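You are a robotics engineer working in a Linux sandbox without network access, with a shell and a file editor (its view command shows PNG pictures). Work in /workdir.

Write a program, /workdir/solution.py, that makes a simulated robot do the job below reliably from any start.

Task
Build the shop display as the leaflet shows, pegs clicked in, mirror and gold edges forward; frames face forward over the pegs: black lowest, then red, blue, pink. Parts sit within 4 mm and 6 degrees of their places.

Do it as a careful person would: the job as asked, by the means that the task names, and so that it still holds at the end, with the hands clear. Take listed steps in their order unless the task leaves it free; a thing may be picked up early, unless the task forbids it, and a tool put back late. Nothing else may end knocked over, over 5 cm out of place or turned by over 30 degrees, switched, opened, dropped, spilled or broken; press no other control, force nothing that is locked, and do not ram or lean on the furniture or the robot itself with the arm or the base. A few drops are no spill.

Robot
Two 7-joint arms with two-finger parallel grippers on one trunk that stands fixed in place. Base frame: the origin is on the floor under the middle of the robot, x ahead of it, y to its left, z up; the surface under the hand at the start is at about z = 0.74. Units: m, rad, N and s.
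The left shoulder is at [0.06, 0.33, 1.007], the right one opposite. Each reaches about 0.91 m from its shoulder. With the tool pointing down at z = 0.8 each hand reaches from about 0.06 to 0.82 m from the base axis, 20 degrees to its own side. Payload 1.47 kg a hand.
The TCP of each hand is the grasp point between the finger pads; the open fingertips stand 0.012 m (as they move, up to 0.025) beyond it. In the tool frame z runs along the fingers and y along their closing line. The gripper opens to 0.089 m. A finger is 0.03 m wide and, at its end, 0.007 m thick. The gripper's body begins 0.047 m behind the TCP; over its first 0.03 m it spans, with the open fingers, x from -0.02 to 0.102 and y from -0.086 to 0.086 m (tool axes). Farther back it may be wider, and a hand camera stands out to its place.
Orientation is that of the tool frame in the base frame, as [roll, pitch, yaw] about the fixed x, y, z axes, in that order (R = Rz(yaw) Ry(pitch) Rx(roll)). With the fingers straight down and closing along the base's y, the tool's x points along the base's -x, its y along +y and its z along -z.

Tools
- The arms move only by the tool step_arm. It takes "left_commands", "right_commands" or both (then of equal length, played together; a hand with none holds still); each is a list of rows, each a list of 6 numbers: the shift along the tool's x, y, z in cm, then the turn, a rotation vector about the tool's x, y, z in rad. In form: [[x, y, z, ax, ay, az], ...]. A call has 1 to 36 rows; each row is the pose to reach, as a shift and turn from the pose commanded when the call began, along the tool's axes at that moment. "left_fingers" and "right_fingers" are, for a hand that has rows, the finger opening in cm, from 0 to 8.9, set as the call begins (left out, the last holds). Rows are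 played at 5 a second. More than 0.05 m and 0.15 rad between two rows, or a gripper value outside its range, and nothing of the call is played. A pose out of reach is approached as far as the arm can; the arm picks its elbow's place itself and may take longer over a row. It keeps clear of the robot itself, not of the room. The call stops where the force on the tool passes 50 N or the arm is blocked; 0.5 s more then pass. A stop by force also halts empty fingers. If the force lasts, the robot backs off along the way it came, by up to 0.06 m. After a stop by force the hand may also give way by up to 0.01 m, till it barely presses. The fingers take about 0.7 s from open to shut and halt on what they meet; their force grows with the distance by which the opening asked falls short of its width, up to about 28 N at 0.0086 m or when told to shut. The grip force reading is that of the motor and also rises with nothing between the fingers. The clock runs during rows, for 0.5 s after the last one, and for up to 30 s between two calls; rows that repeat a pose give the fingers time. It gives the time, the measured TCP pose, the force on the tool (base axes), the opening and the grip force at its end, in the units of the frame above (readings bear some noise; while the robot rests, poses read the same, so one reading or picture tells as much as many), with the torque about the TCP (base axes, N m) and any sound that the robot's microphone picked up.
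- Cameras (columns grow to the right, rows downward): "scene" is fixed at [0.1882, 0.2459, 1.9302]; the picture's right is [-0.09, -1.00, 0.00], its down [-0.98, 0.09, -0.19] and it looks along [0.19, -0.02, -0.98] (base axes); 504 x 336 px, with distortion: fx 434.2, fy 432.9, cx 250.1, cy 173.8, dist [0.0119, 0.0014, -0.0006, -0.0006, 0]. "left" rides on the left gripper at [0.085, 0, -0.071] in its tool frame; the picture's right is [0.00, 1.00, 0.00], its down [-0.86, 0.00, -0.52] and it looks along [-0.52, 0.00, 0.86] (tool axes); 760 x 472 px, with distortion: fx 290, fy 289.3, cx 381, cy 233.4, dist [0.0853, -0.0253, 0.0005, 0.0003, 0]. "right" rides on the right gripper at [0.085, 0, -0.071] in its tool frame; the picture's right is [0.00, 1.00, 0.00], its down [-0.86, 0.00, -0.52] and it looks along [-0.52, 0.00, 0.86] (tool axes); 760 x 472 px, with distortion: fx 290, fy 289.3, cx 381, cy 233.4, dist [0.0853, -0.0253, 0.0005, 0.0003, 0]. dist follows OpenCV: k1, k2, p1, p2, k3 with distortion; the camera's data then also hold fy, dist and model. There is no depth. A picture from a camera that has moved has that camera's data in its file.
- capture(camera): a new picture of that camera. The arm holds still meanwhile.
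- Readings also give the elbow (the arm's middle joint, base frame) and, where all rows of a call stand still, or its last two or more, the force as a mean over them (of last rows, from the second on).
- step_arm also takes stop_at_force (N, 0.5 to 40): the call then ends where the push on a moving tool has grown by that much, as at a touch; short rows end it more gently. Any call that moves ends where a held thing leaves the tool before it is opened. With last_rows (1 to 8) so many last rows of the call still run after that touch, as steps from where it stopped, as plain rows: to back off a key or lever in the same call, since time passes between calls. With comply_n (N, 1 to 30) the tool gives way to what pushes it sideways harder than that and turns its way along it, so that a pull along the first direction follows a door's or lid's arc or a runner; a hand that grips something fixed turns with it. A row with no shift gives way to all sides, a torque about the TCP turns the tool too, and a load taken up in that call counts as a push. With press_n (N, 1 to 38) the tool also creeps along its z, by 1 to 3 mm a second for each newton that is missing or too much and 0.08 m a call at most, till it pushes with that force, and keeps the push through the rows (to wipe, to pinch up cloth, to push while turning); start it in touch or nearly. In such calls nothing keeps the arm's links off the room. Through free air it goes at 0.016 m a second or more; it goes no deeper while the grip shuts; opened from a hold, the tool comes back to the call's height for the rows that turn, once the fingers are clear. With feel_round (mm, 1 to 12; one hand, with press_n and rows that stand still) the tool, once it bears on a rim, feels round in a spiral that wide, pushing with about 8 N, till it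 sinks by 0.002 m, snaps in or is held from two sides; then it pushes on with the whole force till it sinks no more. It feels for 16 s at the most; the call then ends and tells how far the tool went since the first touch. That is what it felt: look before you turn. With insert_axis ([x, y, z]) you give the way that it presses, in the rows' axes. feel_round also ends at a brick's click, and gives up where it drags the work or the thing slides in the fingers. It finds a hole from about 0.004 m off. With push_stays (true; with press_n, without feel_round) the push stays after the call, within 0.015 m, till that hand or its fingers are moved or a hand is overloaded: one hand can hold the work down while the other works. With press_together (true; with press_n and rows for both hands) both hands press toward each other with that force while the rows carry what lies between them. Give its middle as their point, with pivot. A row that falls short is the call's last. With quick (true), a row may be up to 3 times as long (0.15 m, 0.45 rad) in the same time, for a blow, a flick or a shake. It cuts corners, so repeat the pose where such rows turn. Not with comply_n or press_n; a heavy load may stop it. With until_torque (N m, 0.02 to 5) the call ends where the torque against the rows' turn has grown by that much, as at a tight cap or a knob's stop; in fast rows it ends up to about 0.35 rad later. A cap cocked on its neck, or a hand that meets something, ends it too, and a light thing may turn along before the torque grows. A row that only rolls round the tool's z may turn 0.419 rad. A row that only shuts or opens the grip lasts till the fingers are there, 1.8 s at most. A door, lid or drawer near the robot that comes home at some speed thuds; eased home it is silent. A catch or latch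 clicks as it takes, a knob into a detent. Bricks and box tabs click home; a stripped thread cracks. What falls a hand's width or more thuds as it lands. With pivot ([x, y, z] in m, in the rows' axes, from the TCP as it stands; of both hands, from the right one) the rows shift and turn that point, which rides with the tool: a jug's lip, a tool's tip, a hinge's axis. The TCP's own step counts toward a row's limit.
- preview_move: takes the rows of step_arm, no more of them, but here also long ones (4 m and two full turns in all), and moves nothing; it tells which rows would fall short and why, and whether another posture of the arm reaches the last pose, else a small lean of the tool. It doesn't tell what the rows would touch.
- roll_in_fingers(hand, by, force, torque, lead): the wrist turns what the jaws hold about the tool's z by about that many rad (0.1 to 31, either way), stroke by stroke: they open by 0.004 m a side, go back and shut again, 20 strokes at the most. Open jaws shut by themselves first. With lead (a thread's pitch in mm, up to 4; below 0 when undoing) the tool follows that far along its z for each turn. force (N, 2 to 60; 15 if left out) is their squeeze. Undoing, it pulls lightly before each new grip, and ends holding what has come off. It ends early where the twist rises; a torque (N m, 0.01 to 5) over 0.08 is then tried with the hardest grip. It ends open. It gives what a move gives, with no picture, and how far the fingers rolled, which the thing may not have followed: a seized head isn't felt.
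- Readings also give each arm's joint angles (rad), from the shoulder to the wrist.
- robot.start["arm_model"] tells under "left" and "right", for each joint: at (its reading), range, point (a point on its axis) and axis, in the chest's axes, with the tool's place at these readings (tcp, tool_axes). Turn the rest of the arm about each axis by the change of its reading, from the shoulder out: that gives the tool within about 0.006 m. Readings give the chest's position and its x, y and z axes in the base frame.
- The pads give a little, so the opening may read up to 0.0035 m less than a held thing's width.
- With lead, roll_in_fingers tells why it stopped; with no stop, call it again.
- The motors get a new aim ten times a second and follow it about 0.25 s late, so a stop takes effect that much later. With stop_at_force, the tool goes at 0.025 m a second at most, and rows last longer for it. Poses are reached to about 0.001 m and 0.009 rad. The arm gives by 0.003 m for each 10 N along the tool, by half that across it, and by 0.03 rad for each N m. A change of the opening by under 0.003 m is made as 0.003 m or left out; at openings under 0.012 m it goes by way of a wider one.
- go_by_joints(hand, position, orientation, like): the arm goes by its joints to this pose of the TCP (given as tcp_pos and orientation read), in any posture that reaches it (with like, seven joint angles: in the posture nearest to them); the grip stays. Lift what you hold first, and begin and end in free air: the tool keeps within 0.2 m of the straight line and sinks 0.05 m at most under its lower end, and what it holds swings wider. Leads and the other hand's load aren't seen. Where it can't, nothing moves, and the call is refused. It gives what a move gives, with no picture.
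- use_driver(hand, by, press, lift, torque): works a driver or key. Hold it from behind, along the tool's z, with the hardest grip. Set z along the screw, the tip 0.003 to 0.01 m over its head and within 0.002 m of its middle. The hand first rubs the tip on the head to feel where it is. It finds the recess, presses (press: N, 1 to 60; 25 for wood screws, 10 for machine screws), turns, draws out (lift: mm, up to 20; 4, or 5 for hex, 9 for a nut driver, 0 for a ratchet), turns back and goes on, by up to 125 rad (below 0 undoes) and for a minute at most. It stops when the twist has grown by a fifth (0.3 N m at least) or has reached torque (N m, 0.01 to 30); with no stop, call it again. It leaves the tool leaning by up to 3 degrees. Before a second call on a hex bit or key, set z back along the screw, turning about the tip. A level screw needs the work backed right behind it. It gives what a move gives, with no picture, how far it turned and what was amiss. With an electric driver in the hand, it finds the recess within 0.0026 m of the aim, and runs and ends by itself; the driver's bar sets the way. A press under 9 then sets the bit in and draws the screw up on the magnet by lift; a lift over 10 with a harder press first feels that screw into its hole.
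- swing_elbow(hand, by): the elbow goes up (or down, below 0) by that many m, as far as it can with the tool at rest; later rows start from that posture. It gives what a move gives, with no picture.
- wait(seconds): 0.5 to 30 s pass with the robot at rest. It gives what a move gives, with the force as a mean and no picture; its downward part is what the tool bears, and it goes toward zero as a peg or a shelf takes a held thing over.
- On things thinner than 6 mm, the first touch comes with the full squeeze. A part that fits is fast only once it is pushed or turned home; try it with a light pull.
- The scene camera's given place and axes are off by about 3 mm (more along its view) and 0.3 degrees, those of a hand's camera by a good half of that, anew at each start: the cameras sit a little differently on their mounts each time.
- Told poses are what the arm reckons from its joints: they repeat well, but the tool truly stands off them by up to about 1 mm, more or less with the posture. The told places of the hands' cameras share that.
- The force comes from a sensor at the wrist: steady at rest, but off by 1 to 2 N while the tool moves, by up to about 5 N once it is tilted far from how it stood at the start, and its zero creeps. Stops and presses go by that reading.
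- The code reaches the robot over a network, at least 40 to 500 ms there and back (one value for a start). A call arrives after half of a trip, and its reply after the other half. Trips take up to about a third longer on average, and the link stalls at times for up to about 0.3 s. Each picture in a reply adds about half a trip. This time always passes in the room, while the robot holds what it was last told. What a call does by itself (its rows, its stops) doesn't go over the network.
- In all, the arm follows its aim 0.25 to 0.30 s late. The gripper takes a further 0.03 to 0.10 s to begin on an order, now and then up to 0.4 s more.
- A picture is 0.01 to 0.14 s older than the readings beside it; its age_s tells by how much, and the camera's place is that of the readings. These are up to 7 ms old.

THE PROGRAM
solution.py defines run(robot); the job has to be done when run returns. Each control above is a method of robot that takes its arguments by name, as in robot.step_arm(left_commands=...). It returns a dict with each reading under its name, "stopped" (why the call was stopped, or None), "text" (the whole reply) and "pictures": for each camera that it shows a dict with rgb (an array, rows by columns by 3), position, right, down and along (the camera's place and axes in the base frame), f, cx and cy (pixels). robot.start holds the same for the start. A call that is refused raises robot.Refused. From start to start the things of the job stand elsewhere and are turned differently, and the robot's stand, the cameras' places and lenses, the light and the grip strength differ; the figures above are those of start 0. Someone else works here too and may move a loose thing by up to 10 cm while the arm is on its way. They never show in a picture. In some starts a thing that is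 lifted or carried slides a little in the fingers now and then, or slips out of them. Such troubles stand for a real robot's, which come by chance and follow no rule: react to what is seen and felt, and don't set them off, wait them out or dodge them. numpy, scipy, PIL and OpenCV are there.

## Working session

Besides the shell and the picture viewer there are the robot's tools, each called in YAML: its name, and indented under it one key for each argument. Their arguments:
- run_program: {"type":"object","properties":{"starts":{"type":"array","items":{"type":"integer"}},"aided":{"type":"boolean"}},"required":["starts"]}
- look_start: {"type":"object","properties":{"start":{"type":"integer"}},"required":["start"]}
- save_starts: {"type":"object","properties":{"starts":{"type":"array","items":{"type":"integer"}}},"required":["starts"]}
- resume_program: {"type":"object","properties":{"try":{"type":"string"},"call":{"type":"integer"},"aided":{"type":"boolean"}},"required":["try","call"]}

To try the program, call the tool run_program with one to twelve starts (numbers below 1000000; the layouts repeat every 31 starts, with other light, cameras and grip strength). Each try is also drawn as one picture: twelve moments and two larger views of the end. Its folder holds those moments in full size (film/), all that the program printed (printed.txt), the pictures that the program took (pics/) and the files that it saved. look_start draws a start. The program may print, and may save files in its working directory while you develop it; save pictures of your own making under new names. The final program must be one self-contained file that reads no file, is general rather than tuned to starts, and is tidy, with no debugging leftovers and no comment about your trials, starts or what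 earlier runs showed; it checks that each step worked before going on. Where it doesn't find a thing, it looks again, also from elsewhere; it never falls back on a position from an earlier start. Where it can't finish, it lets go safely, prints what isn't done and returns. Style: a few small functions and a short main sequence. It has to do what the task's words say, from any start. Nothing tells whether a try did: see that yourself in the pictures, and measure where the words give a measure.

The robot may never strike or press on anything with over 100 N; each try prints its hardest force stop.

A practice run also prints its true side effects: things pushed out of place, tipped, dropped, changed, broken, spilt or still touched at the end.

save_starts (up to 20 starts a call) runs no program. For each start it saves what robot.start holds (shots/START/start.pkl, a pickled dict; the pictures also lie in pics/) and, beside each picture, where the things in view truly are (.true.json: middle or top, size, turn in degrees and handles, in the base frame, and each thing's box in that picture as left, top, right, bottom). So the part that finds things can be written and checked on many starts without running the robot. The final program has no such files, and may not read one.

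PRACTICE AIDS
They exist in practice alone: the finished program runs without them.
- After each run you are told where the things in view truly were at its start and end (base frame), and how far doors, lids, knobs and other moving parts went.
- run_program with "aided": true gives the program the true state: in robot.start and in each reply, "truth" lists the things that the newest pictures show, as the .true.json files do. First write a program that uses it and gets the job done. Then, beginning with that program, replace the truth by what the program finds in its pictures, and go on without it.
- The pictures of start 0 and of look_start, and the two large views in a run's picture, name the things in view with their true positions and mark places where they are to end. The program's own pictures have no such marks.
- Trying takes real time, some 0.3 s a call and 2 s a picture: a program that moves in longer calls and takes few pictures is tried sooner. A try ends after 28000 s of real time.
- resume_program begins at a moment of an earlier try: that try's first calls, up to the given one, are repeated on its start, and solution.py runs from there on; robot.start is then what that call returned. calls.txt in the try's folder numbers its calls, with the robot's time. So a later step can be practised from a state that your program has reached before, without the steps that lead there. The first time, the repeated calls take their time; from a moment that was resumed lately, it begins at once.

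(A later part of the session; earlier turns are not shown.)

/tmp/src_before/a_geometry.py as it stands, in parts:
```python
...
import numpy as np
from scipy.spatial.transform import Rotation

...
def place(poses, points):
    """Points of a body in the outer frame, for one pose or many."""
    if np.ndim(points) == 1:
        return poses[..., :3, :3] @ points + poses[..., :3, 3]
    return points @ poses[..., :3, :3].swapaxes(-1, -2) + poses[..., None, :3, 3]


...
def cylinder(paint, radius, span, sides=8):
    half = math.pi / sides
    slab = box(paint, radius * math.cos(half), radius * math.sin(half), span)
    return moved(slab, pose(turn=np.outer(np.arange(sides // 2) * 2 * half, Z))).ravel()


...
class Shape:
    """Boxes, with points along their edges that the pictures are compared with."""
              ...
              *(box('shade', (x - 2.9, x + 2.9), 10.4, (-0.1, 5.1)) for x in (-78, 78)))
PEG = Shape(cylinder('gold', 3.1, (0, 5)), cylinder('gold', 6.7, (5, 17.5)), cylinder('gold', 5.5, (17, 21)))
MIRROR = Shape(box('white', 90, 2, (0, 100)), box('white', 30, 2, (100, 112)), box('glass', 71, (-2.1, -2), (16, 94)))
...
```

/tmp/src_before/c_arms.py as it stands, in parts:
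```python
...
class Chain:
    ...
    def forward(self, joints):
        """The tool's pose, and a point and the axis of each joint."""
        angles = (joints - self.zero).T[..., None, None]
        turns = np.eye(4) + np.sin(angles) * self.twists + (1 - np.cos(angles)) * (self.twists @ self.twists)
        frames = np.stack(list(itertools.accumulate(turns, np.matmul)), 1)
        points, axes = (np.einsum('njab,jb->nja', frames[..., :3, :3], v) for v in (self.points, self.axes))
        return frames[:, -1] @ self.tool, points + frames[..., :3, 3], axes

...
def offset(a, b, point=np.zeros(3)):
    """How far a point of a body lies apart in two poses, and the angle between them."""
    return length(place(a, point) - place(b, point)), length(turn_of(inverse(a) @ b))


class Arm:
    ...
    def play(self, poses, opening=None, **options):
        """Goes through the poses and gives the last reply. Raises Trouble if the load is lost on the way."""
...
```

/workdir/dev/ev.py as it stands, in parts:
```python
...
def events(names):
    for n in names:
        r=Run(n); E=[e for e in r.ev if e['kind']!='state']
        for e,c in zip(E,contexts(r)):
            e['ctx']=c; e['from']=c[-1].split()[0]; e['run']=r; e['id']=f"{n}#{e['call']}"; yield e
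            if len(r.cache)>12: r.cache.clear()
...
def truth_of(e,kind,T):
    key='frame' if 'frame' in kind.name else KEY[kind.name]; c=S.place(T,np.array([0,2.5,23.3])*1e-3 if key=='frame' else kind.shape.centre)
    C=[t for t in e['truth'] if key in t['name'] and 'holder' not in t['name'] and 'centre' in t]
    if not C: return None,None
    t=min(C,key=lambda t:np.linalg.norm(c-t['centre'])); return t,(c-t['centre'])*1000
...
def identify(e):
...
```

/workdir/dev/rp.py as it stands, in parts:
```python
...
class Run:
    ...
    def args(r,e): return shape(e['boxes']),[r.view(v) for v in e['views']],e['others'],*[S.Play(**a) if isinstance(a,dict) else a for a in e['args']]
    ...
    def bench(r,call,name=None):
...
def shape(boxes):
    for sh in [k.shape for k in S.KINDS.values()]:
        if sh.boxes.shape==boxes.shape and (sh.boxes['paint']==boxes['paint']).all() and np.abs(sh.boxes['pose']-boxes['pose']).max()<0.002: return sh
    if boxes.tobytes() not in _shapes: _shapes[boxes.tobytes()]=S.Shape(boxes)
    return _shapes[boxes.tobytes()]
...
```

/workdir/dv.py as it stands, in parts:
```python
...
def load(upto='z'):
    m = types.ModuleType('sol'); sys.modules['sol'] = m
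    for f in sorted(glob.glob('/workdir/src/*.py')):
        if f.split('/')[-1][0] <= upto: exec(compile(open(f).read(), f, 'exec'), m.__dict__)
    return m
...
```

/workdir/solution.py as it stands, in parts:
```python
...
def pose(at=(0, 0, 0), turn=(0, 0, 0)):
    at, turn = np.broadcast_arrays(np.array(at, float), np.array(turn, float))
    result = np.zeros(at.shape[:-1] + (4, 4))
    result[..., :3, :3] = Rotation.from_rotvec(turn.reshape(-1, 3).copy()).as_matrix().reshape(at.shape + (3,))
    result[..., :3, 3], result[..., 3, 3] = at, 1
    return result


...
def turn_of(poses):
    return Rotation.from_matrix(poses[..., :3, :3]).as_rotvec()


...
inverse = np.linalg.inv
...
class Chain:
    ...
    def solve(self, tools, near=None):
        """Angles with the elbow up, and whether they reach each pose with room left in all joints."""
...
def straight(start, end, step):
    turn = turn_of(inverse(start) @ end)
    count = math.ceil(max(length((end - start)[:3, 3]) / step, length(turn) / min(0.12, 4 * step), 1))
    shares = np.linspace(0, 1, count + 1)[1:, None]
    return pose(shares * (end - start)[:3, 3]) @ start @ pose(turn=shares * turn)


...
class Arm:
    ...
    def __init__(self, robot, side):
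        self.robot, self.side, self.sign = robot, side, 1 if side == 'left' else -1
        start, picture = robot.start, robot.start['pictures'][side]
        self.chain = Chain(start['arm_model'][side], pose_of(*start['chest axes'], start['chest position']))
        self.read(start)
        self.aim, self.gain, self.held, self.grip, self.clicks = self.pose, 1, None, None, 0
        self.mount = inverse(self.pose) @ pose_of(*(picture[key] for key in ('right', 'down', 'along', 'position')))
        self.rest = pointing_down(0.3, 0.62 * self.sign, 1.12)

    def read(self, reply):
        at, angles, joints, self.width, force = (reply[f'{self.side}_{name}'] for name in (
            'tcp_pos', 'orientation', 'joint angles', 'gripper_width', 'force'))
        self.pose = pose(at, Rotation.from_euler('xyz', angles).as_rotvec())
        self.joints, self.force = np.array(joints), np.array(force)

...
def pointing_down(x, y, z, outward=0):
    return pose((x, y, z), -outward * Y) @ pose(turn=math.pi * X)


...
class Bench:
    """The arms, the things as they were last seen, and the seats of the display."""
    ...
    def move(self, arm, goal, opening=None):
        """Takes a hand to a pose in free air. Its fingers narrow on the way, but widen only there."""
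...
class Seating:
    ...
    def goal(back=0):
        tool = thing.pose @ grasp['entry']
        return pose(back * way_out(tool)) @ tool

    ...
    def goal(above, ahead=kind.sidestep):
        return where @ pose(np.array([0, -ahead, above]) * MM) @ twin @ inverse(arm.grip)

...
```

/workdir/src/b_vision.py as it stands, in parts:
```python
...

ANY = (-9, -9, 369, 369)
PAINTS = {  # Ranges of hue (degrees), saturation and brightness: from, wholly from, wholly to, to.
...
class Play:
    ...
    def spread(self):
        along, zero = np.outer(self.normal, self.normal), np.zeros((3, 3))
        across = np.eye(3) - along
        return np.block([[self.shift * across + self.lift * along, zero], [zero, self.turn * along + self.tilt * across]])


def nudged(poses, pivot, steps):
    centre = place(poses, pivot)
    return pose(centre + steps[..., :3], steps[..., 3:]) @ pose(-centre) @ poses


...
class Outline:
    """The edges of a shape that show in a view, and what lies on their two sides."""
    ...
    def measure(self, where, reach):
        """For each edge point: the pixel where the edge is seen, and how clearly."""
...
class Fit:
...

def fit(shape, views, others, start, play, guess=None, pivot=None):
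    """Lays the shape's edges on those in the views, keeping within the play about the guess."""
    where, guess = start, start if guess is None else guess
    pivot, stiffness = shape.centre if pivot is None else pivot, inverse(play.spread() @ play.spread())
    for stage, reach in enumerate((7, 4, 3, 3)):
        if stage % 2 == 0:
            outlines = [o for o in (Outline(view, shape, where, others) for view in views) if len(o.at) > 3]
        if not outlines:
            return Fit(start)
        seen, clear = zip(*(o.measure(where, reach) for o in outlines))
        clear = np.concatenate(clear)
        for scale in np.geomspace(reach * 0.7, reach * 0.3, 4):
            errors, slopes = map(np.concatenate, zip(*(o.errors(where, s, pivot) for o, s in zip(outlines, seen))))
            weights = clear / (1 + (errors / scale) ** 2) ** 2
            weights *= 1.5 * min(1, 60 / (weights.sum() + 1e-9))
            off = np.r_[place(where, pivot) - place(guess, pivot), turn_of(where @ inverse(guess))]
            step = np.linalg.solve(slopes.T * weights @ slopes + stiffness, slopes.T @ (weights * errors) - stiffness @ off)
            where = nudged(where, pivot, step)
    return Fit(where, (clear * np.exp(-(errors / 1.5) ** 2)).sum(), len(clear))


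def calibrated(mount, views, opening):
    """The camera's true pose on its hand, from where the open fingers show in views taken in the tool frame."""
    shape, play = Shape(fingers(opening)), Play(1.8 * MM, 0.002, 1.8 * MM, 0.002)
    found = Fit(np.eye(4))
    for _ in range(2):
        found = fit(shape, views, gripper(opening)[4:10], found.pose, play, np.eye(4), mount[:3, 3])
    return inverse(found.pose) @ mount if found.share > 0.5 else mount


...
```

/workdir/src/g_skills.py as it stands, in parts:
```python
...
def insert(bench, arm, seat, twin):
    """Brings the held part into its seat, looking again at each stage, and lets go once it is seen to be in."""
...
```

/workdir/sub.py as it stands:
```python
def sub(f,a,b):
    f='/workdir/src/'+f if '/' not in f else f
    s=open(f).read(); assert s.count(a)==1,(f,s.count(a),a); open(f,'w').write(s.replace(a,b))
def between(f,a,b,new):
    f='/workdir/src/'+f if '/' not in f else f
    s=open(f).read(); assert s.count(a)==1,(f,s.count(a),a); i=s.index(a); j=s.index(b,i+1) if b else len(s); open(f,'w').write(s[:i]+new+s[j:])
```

```bash
cd /workdir && f(){ awk -v a=$2 -v b=$3 '{c=substr($2,2)+0} c>=a && c<=b && /move |step . n=/' runs/016_start$1/log.txt | sed -E 's/ +/ /g; s/F\([^)]*\)//' | cut -c1-200; echo; }; f 0 190 207; f 0 258 268; cat > /tmp/m.py <<'E'
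import sys; sys.path.insert(0,'/workdir/dev'); from rp import *
for n in sys.argv[1:]:
    r=Run(n); B=r.bench(30); E=[]
    for e in r.ev:
        if e['kind']=='state':
            for a,(aim,q,*_) in zip(B.arms,e['arms']): E.append(S.offset(a.chain.forward(q[None])[0][0],aim))
    print(n,np.percentile(np.array(E)*[1000,57],[50,90,100],axis=0).T)
E
python /tmp/m.py 016_6 016_22 016_26; ls runs/016_start0 | head; grep -rh -i "short\|reach" runs/0*/printed.txt runs/0*/log.txt 2>/dev/null | cut -c1-300 | sort | uniq | head -12
```

```text
 402 #190 step r n=17 -> (223.5 76.4 853.2)  w29.9 q(1.36 0.31 0.19 2.12 -0.87 1.28 2.55)
 403 #191 step r n=17 -> (223.5 76.4 853.1)  w29.9 q(1.36 0.31 0.19 2.12 -0.87 1.28 2.55)
 404 #192 step r n=17 -> (223.5 76.4 853.1)  w29.9 q(1.36 0.31 0.19 2.12 -0.87 1.28 2.55)
 404 #192 move right (190 212 845) yaw 54.2 tilt 122.7
 407 #193 step r n=18 -> (214.6 101.2 832.8)  w29.9 q(1.37 0.49 0.30 2.03 -1.06 1.43 1.46)
 410 #194 step r n=10 -> (182.6 101.1 805.9)  w29.9 q(1.96 0.57 -0.30 2.00 -0.76 1.25 1.28)
 411 #195 step r n=7 -> (182.8 102.2 807.0)  w29.9 q(1.96 0.57 -0.30 2.00 -0.76 1.25 1.28)
 411 #196 step r n=7 -> (182.8 102.1 806.9)  w29.9 q(1.96 0.57 -0.30 2.00 -0.76 1.25 1.28)
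 411 #196 move right (210 195 872) yaw 65.7 tilt 143.8
 412 #197 step r n=8 -> (182.8 102.1 806.9)  w29.9 q(1.96 0.57 -0.30 2.00 -0.76 1.25 1.28)
 413 #198 step r n=8 -> (182.8 102.2 806.9)  w29.9 q(1.96 0.57 -0.30 2.00 -0.76 1.25 1.28)
 414 #199 step r n=8 -> (182.8 102.2 807.0)  w29.9 q(1.96 0.57 -0.30 2.00 -0.76 1.25 1.28)
 415 #200 step r n=8 -> (182.8 102.2 807.0)  w29.9 q(1.96 0.57 -0.30 2.00 -0.76 1.25 1.28)
 415 #200 move right (300 -620 1120) yaw -102.2 tilt 180.0
 417 #201 step r n=27 -> (203.7 98.1 819.0)  w29.9 q(1.97 0.55 -0.37 2.00 -0.73 1.24 1.27)
 418 #202 step r n=26 -> (203.7 98.2 818.8)  w29.9 q(1.97 0.55 -0.37 2.00 -0.73 1.24 1.27)
 419 #203 step r n=26 -> (203.7 98.2 818.8)  w29.9 q(1.97 0.55 -0.37 2.00 -0.73 1.24 1.27)
 420 #204 step r n=26 -> (203.7 98.2 818.8)  w29.9 q(1.97 0.55 -0.37 2.00 -0.73 1.24 1.27)
 420 #204 move right (360 311 815) yaw 5.1 tilt 180.0 0.025
 423 #205 step r n=36 fingers=2.5 -> (203.7 98.2 818.8)  w24.7 q(1.97 0.55 -0.37 2.00 -0.73 1.24 1.27)
 424 #206 step r n=6 fingers=2.5 -> (203.7 98.2 818.8)  w24.7 
 425 #207 step r n=20 fingers=2.5 -> (203.8 98.2 819.9)  w24.7 q(1.97 0.54 -0.37 2.00 -0.73 1.24 1.27)

 500 #258 step r n=36 -> (203.8 98.1 820.7)  w24.7 q(1.97 0.54 -0.37 2.00 -0.73 1.24 1.27)
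 501 #259 step r n=11 -> (203.8 98.1 820.7)  w24.7 q(1.97 0.54 -0.37 2.00 -0.73 1.24 1.27)
 501 #259 move right (343 310 819) yaw 5.1 tilt 155.0 0.029
 504 #260 step r n=20 -> (203.8 98.1 820.7)  w24.7 q(1.97 0.54 -0.37 2.00 -0.73 1.24 1.27)
 505 #261 step r n=36 -> (203.8 98.1 820.7)  w24.7 q(1.97 0.54 -0.37 2.00 -0.73 1.24 1.27)
 506 #262 step r n=7 -> (137.2 63.3 777.2)  w24.7 q(1.96 0.50 -0.27 2.09 -0.56 1.17 1.28)
 508 #263 step r n=36 -> (148.9 73.5 889.3)  w24.7 q(1.96 0.29 -0.28 2.04 -0.58 1.40 1.28)
 512 #264 step r n=17 -> (-237.3 71.4 863.5)  w24.7 q(1.18 0.65 1.04 1.86 -0.20 1.13 1.84)
 514 #265 step r n=36 -> (-18.8 98.0 923.0)  w24.7 q(0.75 0.28 1.02 1.95 -0.10 1.32 1.85)
 520 #266 step r n=36 -> (-1.1 268.9 1410.5)  w24.7 q(1.35 0.46 0.84 0.45 -0.49 1.54 1.73)
 521 #267 step r n=12 -> (-3.4 269.3 1411.6)  w24.7 q(1.39 0.49 0.82 0.40 -0.52 1.56 1.72)
 521 #267 move right (300 -620 1120) yaw -127.0 tilt 180.0
 530 #268 step r n=34 -> (298.1 -619.9 1118.6)  w24.7 q(-0.10 -0.42 -0.60 1.93 -0.24 1.57 1.57)
 530 #268 move left (344 310 815) yaw 95.1 tilt 180.0 0.037

016_6 [[1.13 1.95 2.25]
 [0.35 0.42 0.63]]
016_22 [[0.98 2.19 2.6 ]
 [0.28 0.53 0.67]]
016_26 [[0.74 1.68 2.42]
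 [0.2  0.56 0.84]]
calls.txt
events.pkl
film
film.png
log.txt
pics
printed.txt
solution.py
 left t=168.8 err [ 54.7 -53.7  10.9] rot [   2.   -2. -467.] F [-0.3  0.1 -0.2] w 0.0637 ['left hand out of reach, approached as far as the arm can: row 9 (row 9: joint 7 at its end']
 left t=169.8 err [ 49.6 -50.6 155. ] rot [   2.   -2. -443.] F [ 0.2 -0.1 -0.5] w 0.0637 ['left hand out of reach, approached as far as the arm can: row 1 (row 1: joint 7 at its end']
 left t=170.8 err [ 48.7 -50.1 229.1] rot [   2.   -2. -443.] F [ 0.1  0.1 -0.6] w 0.0637 ['left hand out of reach, approached as far as the arm can: row 1 (row 1: joint 7 at its end']
 left t=175.9 err [   0.    -0.2 -100.1] rot [   2.   -2. -443.] F [0.  0.1 0. ] w 0.064 ['left hand out of reach, approached as far as the arm can: row 1 (row 1: joint 7 at its end']
 left t=177.3 err [ -0.4  -0.5 -34.7] rot [0. 0. 0.] F [-0.4 -0.2  0.1] w 0.064 ['left hand out of reach, approached as far as the arm can: row 1 (row 1: joint 7 at its end']
 left t=283.2 err [ 53.2 -52.1  11.1] rot [  -6.   -2. -462.] F [ 0.2  0.2 -0.4] w 0.0637 ['left hand out of reach, approached as far as the arm can: row 9 (row 9: joint 7 at its end']
 left t=284.2 err [ 49.  -49.4 152.9] rot [  -2.    6. -445.] F [-0.1  0.2 -0.7] w 0.0637 ['left hand out of reach, approached as far as the arm can: row 1 (row 1: joint 7 at its end']
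 left t=285.4 err [ 43.6 -46.6 214. ] rot [  -4.    7. -419.] F [-0.1  0.1 -0.2] w 0.0637 ['left hand out of reach, approached as far as the arm can: row 2 (row 2: joint 7 at its end']
 left t=290.8 err [  0.1  -0.2 -98.6] rot [  -4.    7. -420.] F [-0.2  0.2  0.1] w 0.064 ['left hand out of reach, approached as far as the arm can: row 1 (row 1: joint 7 at its end']
 left t=292.1 err [ -1.   -1.3 -41.5] rot [0. 0. 0.] F [-0.2  0.4  0.3] w 0.064 ['left hand out of reach, approached as far as the arm can: row 1 (row 1: joint 7 at its end']
 left t=31.6 err [-41.7  88.5  -1.1] F [-0.2  0.3  0. ] M [-0.05, -0.03, 0.0] w 0.0889 q [ 0.7   1.02 -0.45  0.43  0.39  1.73 -2.42] None ['left hand out of reach, approached as far as the arm can: row 16 (row 16: the arm is stretched; short by 0.019 m and 0.0 rad)']
 left t=32.6 err [-40.7  86.6  66. ] F [ 0.   0.1 -0.1] M [-0.01, 0.01, 0.0] w 0.0889 q [ 0.69  1.06 -0.45  0.36  0.4   1.75 -2.41] None ['left hand out of reach, approached as far as the arm can: row 1 (row 1: the arm is stretched; short by 0.036 m and 0.0 rad)']
```

```bash
cd /workdir && cat > dev/exp17.py <<'E'

def run(robot):
    import time
    B = Bench(robot); L, R = B.arms; np.set_printoptions(precision=2, suppress=True, linewidth=200)
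    def odd(r): return ' | '.join(l for l in r['text'].split('\n') if not l.startswith(('left_', 'right_', 'chest')))[:330]
    def pv(arm, goal):
        P = straight(arm.aim, goal, 0.045)[::-1][::2][::-1]; st = inverse(arm.aim) @ P; t = time.time()
        r = robot.preview_move(**{arm.side + '_commands': np.c_[100 * st[:, :3, 3], turn_of(st)].tolist()})
        print('PV', goal[:3, 3], len(P), f'{time.time() - t:.1f}s', odd(r))
    def post(arm, tag):
        qn = arm.chain.solve(arm.pose[None])[0]; print(tag, arm.joints, 'nominal', qn[0], 'elbow', arm.chain.forward(arm.joints[None])[1][0, 3], arm.chain.forward(qn)[1][0, 3])
    print('T0', time.time() % 10000, list(robot.start)[:3]); post(L, 'start')
    if robot.start['clock'] < 45:
        r = robot.swing_elbow(hand='left', by=0.3); L.read(r); post(L, 'swung'); print(odd(r), offset(L.pose, L.aim))
    B.move(L, L.rest); post(L, 'rest')
    try:
        q = L.chain.solve(L.rest[None])[0][0]
        r = robot.go_by_joints(hand='left', position=L.rest[:3, 3].tolist(), orientation=Rotation.from_matrix(L.rest[:3, :3]).as_euler('xyz').tolist(), like=q.tolist())
        L.read(r); post(L, 'reset'); print(odd(r), offset(L.pose, L.rest))
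    except robot.Refused as e: print('REFUSED', e)
    if robot.start['clock'] < 45:
        B.move(R, pointing_down(0.35, -0.1, 0.95))
        for x, y, z, out in ((0.2, 0, 0.8, 0), (0.12, 0, 0.8, 0), (0.25, 0.1, 0.8, 0.9), (0.2, 0.1, 0.8, 0.9), (0.2, 0.25, 0.8, 0), (0.3, 0, 0.8, 1.3), (0.0, 0, 0.9, 0)):
            pv(R, pointing_down(x, y, z, out))
    print('T1', time.time() % 10000)
E
cat src/*.py dev/exp17.py > solution.py
```

```text
(no output)
```

resume_program:
  try: "016_start6"
  call: 17

```text
start 6: the program crashed; ended at 39 s after 0 calls; force stops 0; side effects: none; picture: runs/017_start6/film.png
truly, at the start (base frame, m): display plinth middle [0.413, 0.2, 0.75], turned -90.0 degrees; stepped side panel middle [0.441, 0.393, 0.819], turned -9.0 degrees; stepped side panel middle [0.433, 0.346, 0.819], turned -9.0 degrees; display shelf middle [0.325, 0.578, 0.754], turned -99.0 degrees; display frame middle [0.427, -0.15, 0.763], turned 81.0 degrees; display shelf middle [0.402, 0.565, 0.754], turned -99.0 degrees; display frame middle [0.215, -0.109, 0.763], turned -96.0 degrees; display shelf middle [0.479, 0.553, 0.754], turned -99.0 degrees; display frame middle [0.517, -0.16, 0.763], turned -81.0 degrees; display shelf middle [0.556, 0.54, 0.754], turned -99.0 degrees; display frame middle [0.278, -0.149, 0.763], turned -109.0 degrees; mirror panel middle [0.469, 0.053, 0.8], turned -4.0 degrees; header sign middle [0.466, 0.017, 0.766], turned -4.0 degrees; name plate middle [0.464, -0.019, 0.763], turned -4.0 degrees; nose peg middle [0.342, -0.249, 0.746], turned 117.0 degrees; nose peg middle [0.24, 0.274, 0.746], turned 63.0 degrees
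truly, at the end (base frame, m): display plinth middle [0.413, 0.2, 0.75], turned -90.0 degrees; stepped side panel middle [0.441, 0.393, 0.819], turned -9.0 degrees; stepped side panel middle [0.433, 0.346, 0.819], turned -9.0 degrees; display shelf middle [0.325, 0.578, 0.754], turned -99.0 degrees; display frame middle [0.427, -0.15, 0.763], turned 81.0 degrees; display shelf middle [0.402, 0.565, 0.754], turned -99.0 degrees; display frame middle [0.215, -0.109, 0.763], turned -96.0 degrees; display shelf middle [0.479, 0.553, 0.754], turned -99.0 degrees; display frame middle [0.517, -0.16, 0.763], turned -81.0 degrees; display shelf middle [0.556, 0.54, 0.754], turned -99.0 degrees; display frame middle [0.278, -0.149, 0.763], turned -109.0 degrees; mirror panel middle [0.469, 0.053, 0.8], turned -4.0 degrees; header sign middle [0.466, 0.017, 0.766], turned -4.0 degrees; name plate middle [0.464, -0.019, 0.763], turned -4.0 degrees; nose peg middle [0.342, -0.249, 0.746], turned 117.0 degrees; nose peg middle [0.24, 0.274, 0.746], turned 63.0 degrees
Traceback (most recent call last):
  File "solution.py", line 1708, in run
    B = Bench(robot); L, R = B.arms; np.set_printoptions(precision=2, suppress=True, linewidth=200)
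  File "solution.py", line 916, in __init__
    self.arms = [Arm(robot, side) for side in ('left', 'right')]
                 ~~~^^^^^^^^^^^^^
  File "solution.py", line 610, in __init__
    start, picture = robot.start, robot.start['pictures'][side]
                                  ~~~~~~~~~~~~~~~~~~~~~~~^^^^^^
KeyError: 'left'
```

resume_program:
  try: "016_start6"
  call: 19

```text
start 6: the program crashed; ended at 58 s after 0 calls; force stops 0; side effects: none; picture: runs/018_start6/film.png
truly, at the start (base frame, m): display plinth middle [0.413, 0.2, 0.75], turned -90.0 degrees; stepped side panel middle [0.441, 0.393, 0.819], turned -9.0 degrees; stepped side panel middle [0.433, 0.346, 0.819], turned -9.0 degrees; display shelf middle [0.325, 0.578, 0.754], turned -99.0 degrees; display frame middle [0.427, -0.15, 0.763], turned 81.0 degrees; display shelf middle [0.402, 0.565, 0.754], turned -99.0 degrees; display frame middle [0.215, -0.109, 0.763], turned -96.0 degrees; display shelf middle [0.479, 0.553, 0.754], turned -99.0 degrees; display frame middle [0.517, -0.16, 0.763], turned -81.0 degrees; display shelf middle [0.556, 0.54, 0.754], turned -99.0 degrees; display frame middle [0.278, -0.149, 0.763], turned -109.0 degrees; mirror panel middle [0.469, 0.053, 0.8], turned -4.0 degrees; header sign middle [0.466, 0.017, 0.766], turned -4.0 degrees; name plate middle [0.464, -0.019, 0.763], turned -4.0 degrees; nose peg middle [0.342, -0.249, 0.746], turned 117.0 degrees; nose peg middle [0.24, 0.274, 0.746], turned 63.0 degrees
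truly, at the end (base frame, m): display plinth middle [0.413, 0.2, 0.75], turned -90.0 degrees; stepped side panel middle [0.441, 0.393, 0.819], turned -9.0 degrees; stepped side panel middle [0.433, 0.346, 0.819], turned -9.0 degrees; display shelf middle [0.325, 0.578, 0.754], turned -99.0 degrees; display frame middle [0.427, -0.15, 0.763], turned 81.0 degrees; display shelf middle [0.402, 0.565, 0.754], turned -99.0 degrees; display frame middle [0.215, -0.109, 0.763], turned -96.0 degrees; display shelf middle [0.479, 0.553, 0.754], turned -99.0 degrees; display frame middle [0.517, -0.16, 0.763], turned -81.0 degrees; display shelf middle [0.556, 0.54, 0.754], turned -99.0 degrees; display frame middle [0.278, -0.149, 0.763], turned -109.0 degrees; mirror panel middle [0.469, 0.053, 0.8], turned -4.0 degrees; header sign middle [0.466, 0.017, 0.766], turned -4.0 degrees; name plate middle [0.464, -0.019, 0.763], turned -4.0 degrees; nose peg middle [0.342, -0.249, 0.746], turned 117.0 degrees; nose peg middle [0.24, 0.274, 0.746], turned 63.0 degrees
Traceback (most recent call last):
  File "solution.py", line 1708, in run
    B = Bench(robot); L, R = B.arms; np.set_printoptions(precision=2, suppress=True, linewidth=200)
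  File "solution.py", line 916, in __init__
    self.arms = [Arm(robot, side) for side in ('left', 'right')]
                 ~~~^^^^^^^^^^^^^
  File "solution.py", line 610, in __init__
    start, picture = robot.start, robot.start['pictures'][side]
                                  ~~~~~~~~~~~~~~~~~~~~~~~^^^^^^
KeyError: 'left'
```

```bash
cd /workdir && python - <<'E'
import pickle,numpy as np
st=pickle.load(open('shots/6/start.pkl','rb'))
am=st['arm_model']
import json
def plain(x):
    if isinstance(x,dict): return {k:plain(v) for k,v in x.items()}
    return np.array(x).tolist()
s=open('dev/exp17.py').read()
s=s.replace("    B = Bench(robot);","    robot.start.setdefault('arm_model', "+repr(plain(am))+")\n    robot.start['pictures'] = {c: robot.capture(camera=c)['pictures'][c] for c in ('left', 'right')}\n    B = Bench(robot);")
open('dev/exp17.py','w').write(s)
E
cat src/*.py dev/exp17.py > solution.py; python -m py_compile solution.py
```

```text
(no output)
```

resume_program:
  try: "016_start6"
  call: 17

```text
start 6: the program ran to its end; ended at 55 s after 14 calls; force stops 0; side effects: none; picture: runs/019_start6/film.png
truly, at the start (base frame, m): display plinth middle [0.413, 0.2, 0.75], turned -90.0 degrees; stepped side panel middle [0.441, 0.393, 0.819], turned -9.0 degrees; stepped side panel middle [0.433, 0.346, 0.819], turned -9.0 degrees; display shelf middle [0.325, 0.578, 0.754], turned -99.0 degrees; display frame middle [0.427, -0.15, 0.763], turned 81.0 degrees; display shelf middle [0.402, 0.565, 0.754], turned -99.0 degrees; display frame middle [0.215, -0.109, 0.763], turned -96.0 degrees; display shelf middle [0.479, 0.553, 0.754], turned -99.0 degrees; display frame middle [0.517, -0.16, 0.763], turned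 -81.0 degrees; display shelf middle [0.556, 0.54, 0.754], turned -99.0 degrees; display frame middle [0.278, -0.149, 0.763], turned -109.0 degrees; mirror panel middle [0.469, 0.053, 0.8], turned -4.0 degrees; header sign middle [0.466, 0.017, 0.766], turned -4.0 degrees; name plate middle [0.464, -0.019, 0.763], turned -4.0 degrees; nose peg middle [0.342, -0.249, 0.746], turned 117.0 degrees; nose peg middle [0.24, 0.274, 0.746], turned 63.0 degrees
truly, at the end (base frame, m): display plinth middle [0.413, 0.2, 0.75], turned -90.0 degrees; stepped side panel middle [0.441, 0.393, 0.819], turned -9.0 degrees; stepped side panel middle [0.433, 0.346, 0.819], turned -9.0 degrees; display shelf middle [0.325, 0.578, 0.754], turned -99.0 degrees; display frame middle [0.427, -0.15, 0.763], turned 81.0 degrees; display shelf middle [0.402, 0.565, 0.754], turned -99.0 degrees; display frame middle [0.215, -0.109, 0.763], turned -96.0 degrees; display shelf middle [0.479, 0.553, 0.754], turned -99.0 degrees; display frame middle [0.517, -0.16, 0.763], turned -81.0 degrees; display shelf middle [0.556, 0.54, 0.754], turned -99.0 degrees; display frame middle [0.278, -0.149, 0.763], turned -109.0 degrees; mirror panel middle [0.469, 0.053, 0.8], turned -4.0 degrees; header sign middle [0.466, 0.017, 0.766], turned -4.0 degrees; name plate middle [0.464, -0.019, 0.763], turned -4.0 degrees; nose peg middle [0.342, -0.249, 0.746], turned 117.0 degrees; nose peg middle [0.24, 0.274, 0.746], turned 63.0 degrees
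T0 1593.5592000484467 ['stopped', 'text', 'clock']
start [ 2.41  0.95 -2.5   2.35  0.62  1.24 -0.3 ] nominal [ 0.79 -0.74 -0.35  2.36 -0.46  1.16  0.61] elbow [-0.08  0.16  1.21] [-0.04  0.46  1.26]
swung [ 2.97  0.73 -2.82  2.38  0.19  1.07  0.06] nominal [ 0.79 -0.74 -0.35  2.36 -0.46  1.15  0.6 ] elbow [-0.09  0.29  1.26] [-0.04  0.46  1.26]
clock: 41.1 | left hand out of reach, approached as far as the arm can: row 1 (np.float64(0.0005099019513592985), np.float64(0.002000000000000016))
rest [ 1.7   0.37 -2.7   1.93  0.16  1.55 -1.03] nominal [ 0.25 -0.55 -0.81  1.91 -0.38  1.62 -0.51] elbow [0.07 0.27 1.3 ] [-0.05  0.4   1.28]
reset [ 0.22 -0.53 -0.79  1.91 -0.37  1.62 -0.52] nominal [ 0.25 -0.55 -0.8   1.91 -0.39  1.63 -0.5 ] elbow [-0.05  0.39  1.28] [-0.05  0.4   1.28]
clock: 48.5 (np.float64(0.00022360679774995434), np.float64(0.005400171191681722))
PV [0.2 0.  0.8] 3 1.0s every row is in reach
PV [0.12 0.   0.8 ] 4 0.6s every row is in reach
PV [0.25 0.1  0.8 ] 4 0.5s every row is in reach
PV [0.2 0.1 0.8] 4 0.7s every row is in reach
PV [0.2  0.25 0.8 ] 5 0.4s every row is in reach
PV [0.3 0.  0.8] 6 0.5s every row is in reach
PV [0.  0.  0.9] 5 0.4s every row is in reach
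T1 1635.7682921886444
```

```bash
cd /workdir && for f in runs/016_start*/log.txt; do awk -v f=$(basename $(dirname $f)) '/ insert /{w=$6 $7} /misfit/{m=$0; if(p){sub(/.*misfit/,"",m); print f, p, "after", m; p=""}} /stop_at_force=4/{z=$0; sub(/.*-> /,"",z); sub(/ F.*/,"",z); t=$1} /feel_round=3/{s=($0~/sank/)?"sank":"----"; y=$0; sub(/.*-> /,"",y); sub(/ w[0-9].*/,"",y); p=w" "$2" "($1-t)"s "s" "z" -> "y}' $f; done | cut -c1-190
```

```text
016_start0 shelf(0 #82 18s ---- (485.6 199.7 828.2) -> (485.0 200.8 823.9) F(3.3 -0.4 5.2) after  0.34 (-0.0 -1.1 0.1) (0.6 0.2 0.1)
016_start0 shelf(0 #101 16s sank (535.7 199.3 857.0) -> (533.5 199.5 854.3) F(2.1 0.0 -1.1) after  0.41 (0.4 -1.1 0.7) (1.0 -0.0 -0.1)
016_start0 peg(0 #409 7s ---- (471.3 200.8 854.8) -> (465.6 197.9 850.6) F(-1.7 -0.2 10.1) after  2.28 (2.1 -7.0 0.1) (0.1 -0.1 1.3)
016_start1 sidepanel #30 4s sank (495.6 53.3 840.5) -> (494.7 53.1 831.4) F(1.2 -0.3 0.2) after  0.50 (0.6 0.7 -0.7) (1.3 0.4 0.1)
016_start1 shelf(0 #79 12s sank (451.5 135.2 827.7) -> (450.9 136.9 824.4) F(0.3 -1.2 0.0) after  0.58 (-1.5 -1.2 -0.1) (0.4 0.1 -0.4)
016_start1 shelf(0 #97 10s sank (501.6 130.8 856.9) -> (500.1 129.4 852.1) F(-0.3 -0.4 0.4) after  0.26 (0.2 -0.5 -0.6) (-0.1 -0.0 0.0)
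016_start1 shelf(0 #114 12s sank (550.9 125.0 884.1) -> (553.6 123.3 881.7) F(-3.2 -0.2 0.9) after  0.84 (0.4 2.5 -0.8) (-2.0 0.2 0.4)
016_start1 peg(0 #216 17s ---- (391.2 141.6 825.6) -> (391.6 144.4 825.3) F(-0.6 -2.8 7.0) after  2.05 (-1.4 1.2 6.3) (0.3 0.0 -0.0)
016_start1 peg(0 #226 17s ---- (389.8 143.1 825.0) -> (388.9 141.6 816.5) F(-0.4 1.5 7.4) after  1.29 (0.2 -3.2 -2.6) (-0.7 0.3 0.3)
016_start1 peg(0 #281 18s ---- (389.3 141.0 824.8) -> (387.3 138.3 824.7) F(1.3 -0.2 5.5) after  2.27 (3.1 -4.0 5.2) (-0.1 -0.2 -0.2)
016_start1 peg(0 #294 18s ---- (391.3 140.9 828.8) -> (388.4 141.7 824.4) F(2.5 1.7 7.5) after  1.84 (-2.3 -4.6 2.9) (0.3 -0.2 1.6)
016_start1 peg(0 #308 12s ---- (390.6 140.1 824.8) -> (390.6 138.0 824.7) F(-0.7 -0.9 3.2) after  1.45 (3.2 -0.6 3.3) (0.2 -0.4 -0.2)
016_start1 peg(0 #320 17s ---- (392.4 140.8 824.7) -> (383.8 143.4 821.1) F(-0.1 0.6 8.9) after  2.76 (-2.2 -8.6 -0.3) (1.0 -0.3 1.6)
016_start17 shelf(0 #62 8s sank (386.8 149.8 801.2) -> (385.1 147.3 797.6) F(0.1 0.3 -0.1) after  0.40 (-0.7 -1.0 -0.3) (0.0 -0.1 -0.1)
016_start17 shelf(0 #79 17s ---- (435.1 148.6 828.7) -> (435.4 148.6 824.9) F(-0.2 1.2 7.1) after  0.33 (-0.0 -0.6 -0.9) (-0.5 -0.2 0.2)
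016_start17 peg(0 #312 8s sank (376.4 148.9 829.9) -> (367.7 151.8 822.8) F(-0.1 0.0 1.6) after  3.29 (-4.1 -8.9 3.9) (3.1 1.0 0.7)
016_start17 peg(0 #321 17s ---- (378.7 149.5 826.8) -> (378.5 146.9 819.4) F(0.0 5.7 8.6) after  0.20 (0.3 0.4 0.4) (0.5 0.9 0.2)
016_start17 peg(0 #410 18s ---- (424.7 150.1 853.5) -> (428.9 141.5 847.5) F(-3.1 2.7 6.0) after  2.86 (8.2 4.0 1.0) (1.3 -0.5 -0.9)
016_start17 peg(0 #420 17s ---- (425.6 148.1 853.4) -> (425.9 145.4 852.2) F(0.3 -1.6 7.6) after  2.93 (5.7 0.9 7.4) (0.0 -0.4 -0.5)
016_start22 sidepanel #71 18s ---- (344.1 208.7 893.9) -> (344.1 210.5 884.2) F(1.0 -1.3 7.9) after  1.06 (1.5 -0.9 2.9) (-0.5 0.4 -0.1)
016_start22 sidepanel #88 6s sank (343.4 211.6 895.8) -> (345.7 208.2 883.8) F(-1.0 -0.2 1.2) after  0.98 (-2.1 -1.2 2.0) (0.1 -0.3 -0.3)
016_start22 sidepanel #110 13s sank (424.9 51.1 838.5) -> (422.5 51.2 827.3) F(1.2 -0.6 0.2) after  0.98 (-0.1 1.9 -2.5) (1.8 0.1 -0.0)
016_start26 shelf(0 #79 10s sank (536.2 249.8 828.4) -> (534.7 247.4 825.3) F(-0.2 0.1 0.5) after  0.26 (-0.2 -0.5 -0.6) (-0.1 -0.1 -0.0)
016_start26 shelf(0 #96 9s sank (585.7 249.7 856.6) -> (584.3 247.6 852.7) F(2.3 0.1 -1.5) after  0.68 (1.8 -0.9 -0.6) (0.0 0.1 -0.1)
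016_start26 shelf(0 #113 17s ---- (634.9 247.5 888.8) -> (637.3 245.8 886.3) F(-6.5 0.2 7.3) after  0.59 (-0.5 1.8 0.2) (-0.6 0.3 -0.1)
016_start26 peg(0 #148 12s sank (473.4 249.2 824.6) -> (472.8 252.0 820.3) F(0.9 -0.7 1.5) after  0.73 (-0.6 1.6 -1.6) (0.9 -0.9 -0.5)
016_start26 peg(0 #215 17s ---- (519.8 248.7 853.1) -> (519.6 248.7 850.0) F(2.7 0.6 6.6) after  1.04 (-0.6 -2.9 1.4) (-0.6 -0.0 0.0)
016_start26 peg(0 #330 18s ---- (524.6 250.0 858.5) -> (527.2 248.6 852.1) F(-0.4 -1.0 7.6) after  1.75 (3.9 0.6 4.0) (0.7 -0.1 -0.1)
016_start26 peg(0 #344 18s ---- (525.7 250.0 853.0) -> (524.9 251.6 852.7) F(1.2 -0.7 9.3) after  1.82 (-1.4 -1.1 5.5) (0.1 0.1 -1.5)
016_start26 peg(0 #363 17s ---- (523.0 249.9 852.6) -> (524.5 248.2 848.5) F(-4.7 1.0 8.0) after  1.02 (2.5 -1.4 1.7) (-3.0 0.1 -0.1)
016_start4 sidepanel #30 6s sank (445.9 317.4 840.3) -> (446.2 317.4 830.2) F(0.3 -0.6 0.3) after  1.50 (0.4 0.1 -1.9) (3.8 -0.1 -0.1)
016_start6 sidepanel #30 3s sank (437.4 121.8 841.6) -> (437.6 121.2 832.1) F(0.1 0.0 0.5) after  0.36 (0.3 0.8 0.2) (0.6 0.5 0.2)
016_start6 peg(0 #313 7s sank (372.9 199.6 857.9) -> (371.4 201.1 846.0) F(-0.3 -0.1 0.7) after  0.68 (-0.2 -1.5 -1.6) (0.4 0.6 -0.5)
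016_start9 shelf(0 #63 17s ---- (424.9 213.5 798.8) -> (420.5 214.1 795.2) F(-6.6 -0.9 15.2) after  0.57 (-1.1 -0.9 0.7) (-0.7 0.8 -0.2)
016_start9 shelf(0 #82 10s sank (471.7 213.1 828.9) -> (467.6 211.1 825.0) F(0.0 0.1 0.6) after  0.32 (-0.2 -0.5 -0.9) (-0.1 0.1 -0.1)
016_start9 shelf(0 #116 12s sank (568.1 211.7 885.4) -> (571.7 208.7 883.5) F(-3.6 -0.2 1.6) after  0.98 (0.2 3.1 -0.1) (-1.6 0.2 1.1)
```

```bash
cd /workdir && cp -r src /tmp/src_before && python - <<'E'
from sub import *
sub('a_geometry.py',"PEG = Shape(cylinder('gold', 3.1, (0, 5)), cylinder('gold', 6.7, (5, 17.5)), cylinder('gold', 5.5, (17, 21)))",
"PEG = Shape(cylinder('gold', 3, (0, 5)), cylinder('gold', 6.5, (5, 17), 12), cylinder('gold', 5, (16.8, 20.8)))")
between('b_vision.py','def fit(','def calibrated','''def fit(shape, views, others, start, play, guess=None, pivot=None):
    """Lays the shape's edges on those in the views, keeping within the play about the guess.

    Blur moves all edges in or out a little. That swell is found along with the pose, lest it be taken for distance.
    """
    where, guess, swell = start, start if guess is None else guess, 0
    pivot, stiffness = shape.centre if pivot is None else pivot, block_diag(inverse(play.spread() @ play.spread()), 1 / 0.4 ** 2)
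    for stage, reach in enumerate((7, 4, 3, 3)):
        if stage % 2 == 0:
            outlines = [o for o in (Outline(view, shape, where, others) for view in views) if len(o.at) > 3]
        if not outlines:
            return Fit(start)
        seen, clear = zip(*(o.measure(where, reach) for o in outlines))
        clear = np.concatenate(clear)
        for scale in np.geomspace(reach * 0.7, reach * 0.3, 4):
            errors, slopes = map(np.concatenate, zip(*(o.errors(where, s, pivot) for o, s in zip(outlines, seen))))
            errors, slopes = errors - swell, np.c_[slopes, np.ones(len(slopes))]
            weights = clear / (1 + (errors / scale) ** 2) ** 2
            weights *= 1.5 * min(1, 60 / (weights.sum() + 1e-9))
            off = np.r_[place(where, pivot) - place(guess, pivot), turn_of(where @ inverse(guess)), swell]
            step = np.linalg.solve(slopes.T * weights @ slopes + stiffness, slopes.T @ (weights * errors) - stiffness @ off)
            where, swell = nudged(where, pivot, step[:6]), np.clip(swell + step[6], -SWELL, SWELL)
    return Fit(where, (clear * np.exp(-(errors / 1.5) ** 2)).sum(), len(clear))


''')
sub('b_vision.py',"ANY = (-9, -9, 369, 369)","SWELL = 1.0\nANY = (-9, -9, 369, 369)")
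sub('a_geometry.py',"from scipy.spatial","from scipy.linalg import block_diag\nfrom scipy.spatial")
E
cat > /tmp/bias.py <<'E'
import sys; sys.path.insert(0,'/workdir/dev'); from ev import *
import collections
from scipy.linalg import block_diag
R=collections.defaultdict(list); n=collections.Counter()
for e in events(sys.argv[1:]):
    k,sh=identify(e)
    if k is None or e['kind']=='find' or e['from'] not in('track','track_held','sits_right','take_over'): continue
    if e['result']['matched']/(e['result']['expected']+4)<0.3: continue
    _,V,O,st,play,*rest=e['run'].args(e); st=st if e['kind']=='fit' else e['result']['pose'] if e['from']=='track' else st[0]
    key=(k.name,e['from']+('' if e['from']!='track_held' else '-firm' if play.shift<1e-3 else '-free'),min(len(V),2))
    t,d0=truth_of(e,k,st)
    if t is None or np.linalg.norm(d0)>(4 if e['from']!='track' else 6): continue
    n[key]+=1
    if n[key]>40: continue
    row=[np.linalg.norm(d0),np.linalg.norm(truth_of(e,k,e['result']['pose'])[1]),e['result']['matched']/(e['result']['expected']+4)]
    for sw in (0,1):
        S.block_diag=(lambda a,b:block_diag(a,b if sw else 1e6))
        f=S.fit(sh,V,O,st,play); row+=[np.linalg.norm(truth_of(e,k,f.pose)[1]),f.share]
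    R[key].append(row)
print('start old(share) | new-model(share) | +swell(share)   mean/p90')
for key in sorted(R):
    A=np.array(R[key]); m=A.mean(0); p=np.percentile(A,90,axis=0)
    print(f'{str(key):42s} n={len(A):2d} {m[0]:.1f}/{p[0]:.1f}  {m[1]:.1f}/{p[1]:.1f} ({m[2]:.2f}) | {m[3]:.1f}/{p[3]:.1f} ({m[4]:.2f}) | {m[5]:.1f}/{p[5]:.1f} ({m[6]:.2f})')
E
export OMP_NUM_THREADS=1; time python /tmp/bias.py 016_26 016_22 016_6 016_17 016_1 016_0
```

```text
start old(share) | new-model(share) | +swell(share)   mean/p90
('black frame', 'track', 1)                n= 2 1.8/2.0  1.8/2.0 (0.56) | 1.9/2.0 (0.57) | 1.8/1.9 (0.58)
('mirror', 'track', 1)                     n= 2 1.1/1.4  1.1/1.4 (0.69) | 1.1/1.4 (0.69) | 1.1/1.3 (0.70)
('mirror', 'track_held-firm', 1)           n= 3 2.3/2.6  2.3/2.6 (0.75) | 2.3/2.6 (0.75) | 2.3/2.5 (0.75)
('mirror', 'track_held-free', 1)           n= 3 2.3/2.6  2.6/2.9 (0.75) | 2.6/2.9 (0.75) | 2.4/2.6 (0.75)
('name plate', 'track', 1)                 n= 1 0.4/0.4  0.4/0.4 (0.78) | 0.5/0.5 (0.80) | 0.5/0.5 (0.81)
('peg', 'sits_right', 1)                   n= 2 3.8/3.8  4.4/5.2 (0.58) | 3.7/4.5 (0.65) | 3.9/4.1 (0.70)
('peg', 'sits_right', 2)                   n= 1 2.4/2.4  4.3/4.3 (0.36) | 4.7/4.7 (0.42) | 4.5/4.5 (0.41)
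('peg', 'take_over', 1)                    n= 9 3.0/3.6  5.4/7.8 (0.53) | 2.6/3.7 (0.50) | 2.5/3.8 (0.52)
('peg', 'track', 1)                        n=40 1.5/2.4  1.5/2.4 (0.53) | 1.3/2.3 (0.58) | 1.2/2.1 (0.65)
('peg', 'track', 2)                        n= 4 1.2/1.8  1.2/1.8 (0.57) | 1.1/1.6 (0.65) | 0.9/1.3 (0.69)
('peg', 'track_held-firm', 1)              n=24 2.1/3.4  2.1/3.5 (0.50) | 2.1/3.3 (0.48) | 2.0/3.3 (0.48)
('peg', 'track_held-free', 1)              n=32 2.1/3.4  4.2/6.4 (0.52) | 2.2/3.3 (0.46) | 2.3/4.0 (0.48)
('pink frame', 'track', 1)                 n= 7 2.6/3.3  2.6/3.3 (0.60) | 2.6/3.3 (0.60) | 2.6/3.3 (0.61)
('plinth', 'track', 1)                     n=40 1.0/1.8  1.0/1.8 (0.61) | 1.2/2.0 (0.64) | 1.1/2.0 (0.65)
('plinth', 'track', 2)                     n=30 1.1/1.6  1.1/1.6 (0.59) | 1.1/1.6 (0.60) | 1.1/1.7 (0.60)
('shelf', 'sits_right', 1)                 n=24 1.4/2.5  0.8/1.2 (0.78) | 0.8/1.2 (0.78) | 0.9/1.2 (0.78)
('shelf', 'track', 1)                      n=40 0.8/1.3  0.8/1.3 (0.75) | 0.9/1.4 (0.76) | 0.8/1.2 (0.77)
('shelf', 'track_held-firm', 1)            n=40 1.4/1.9  1.4/1.9 (0.68) | 1.4/1.9 (0.68) | 1.2/1.8 (0.69)
('shelf', 'track_held-free', 1)            n=40 1.4/1.9  1.3/1.8 (0.68) | 1.3/1.8 (0.68) | 1.1/1.6 (0.70)
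('shelf', 'track_held-free', 2)            n= 1 2.9/2.9  1.4/1.4 (0.66) | 0.5/0.5 (0.50) | 0.5/0.5 (0.59)
('side panel', 'sits_right', 1)            n=12 1.1/2.5  2.5/4.3 (0.70) | 1.9/2.8 (0.70) | 1.8/3.2 (0.72)
('side panel', 'track', 1)                 n=32 0.8/1.2  0.8/1.2 (0.70) | 0.9/1.3 (0.70) | 0.9/1.2 (0.72)
('side panel', 'track', 2)                 n= 1 1.0/1.0  1.0/1.0 (0.53) | 1.0/1.0 (0.61) | 1.0/1.0 (0.62)
('side panel', 'track_held-firm', 1)       n=35 0.9/1.4  0.9/1.4 (0.74) | 0.9/1.4 (0.74) | 0.9/1.4 (0.76)
('side panel', 'track_held-free', 1)       n=37 1.0/2.1  1.1/2.3 (0.73) | 1.1/2.3 (0.73) | 1.1/2.3 (0.74)
('side panel', 'track_held-free', 2)       n= 3 2.2/3.0  2.9/3.2 (0.74) | 2.9/3.2 (0.74) | 2.9/3.2 (0.75)
real	0m43.681s
user	0m43.288s
sys	0m3.474s
```

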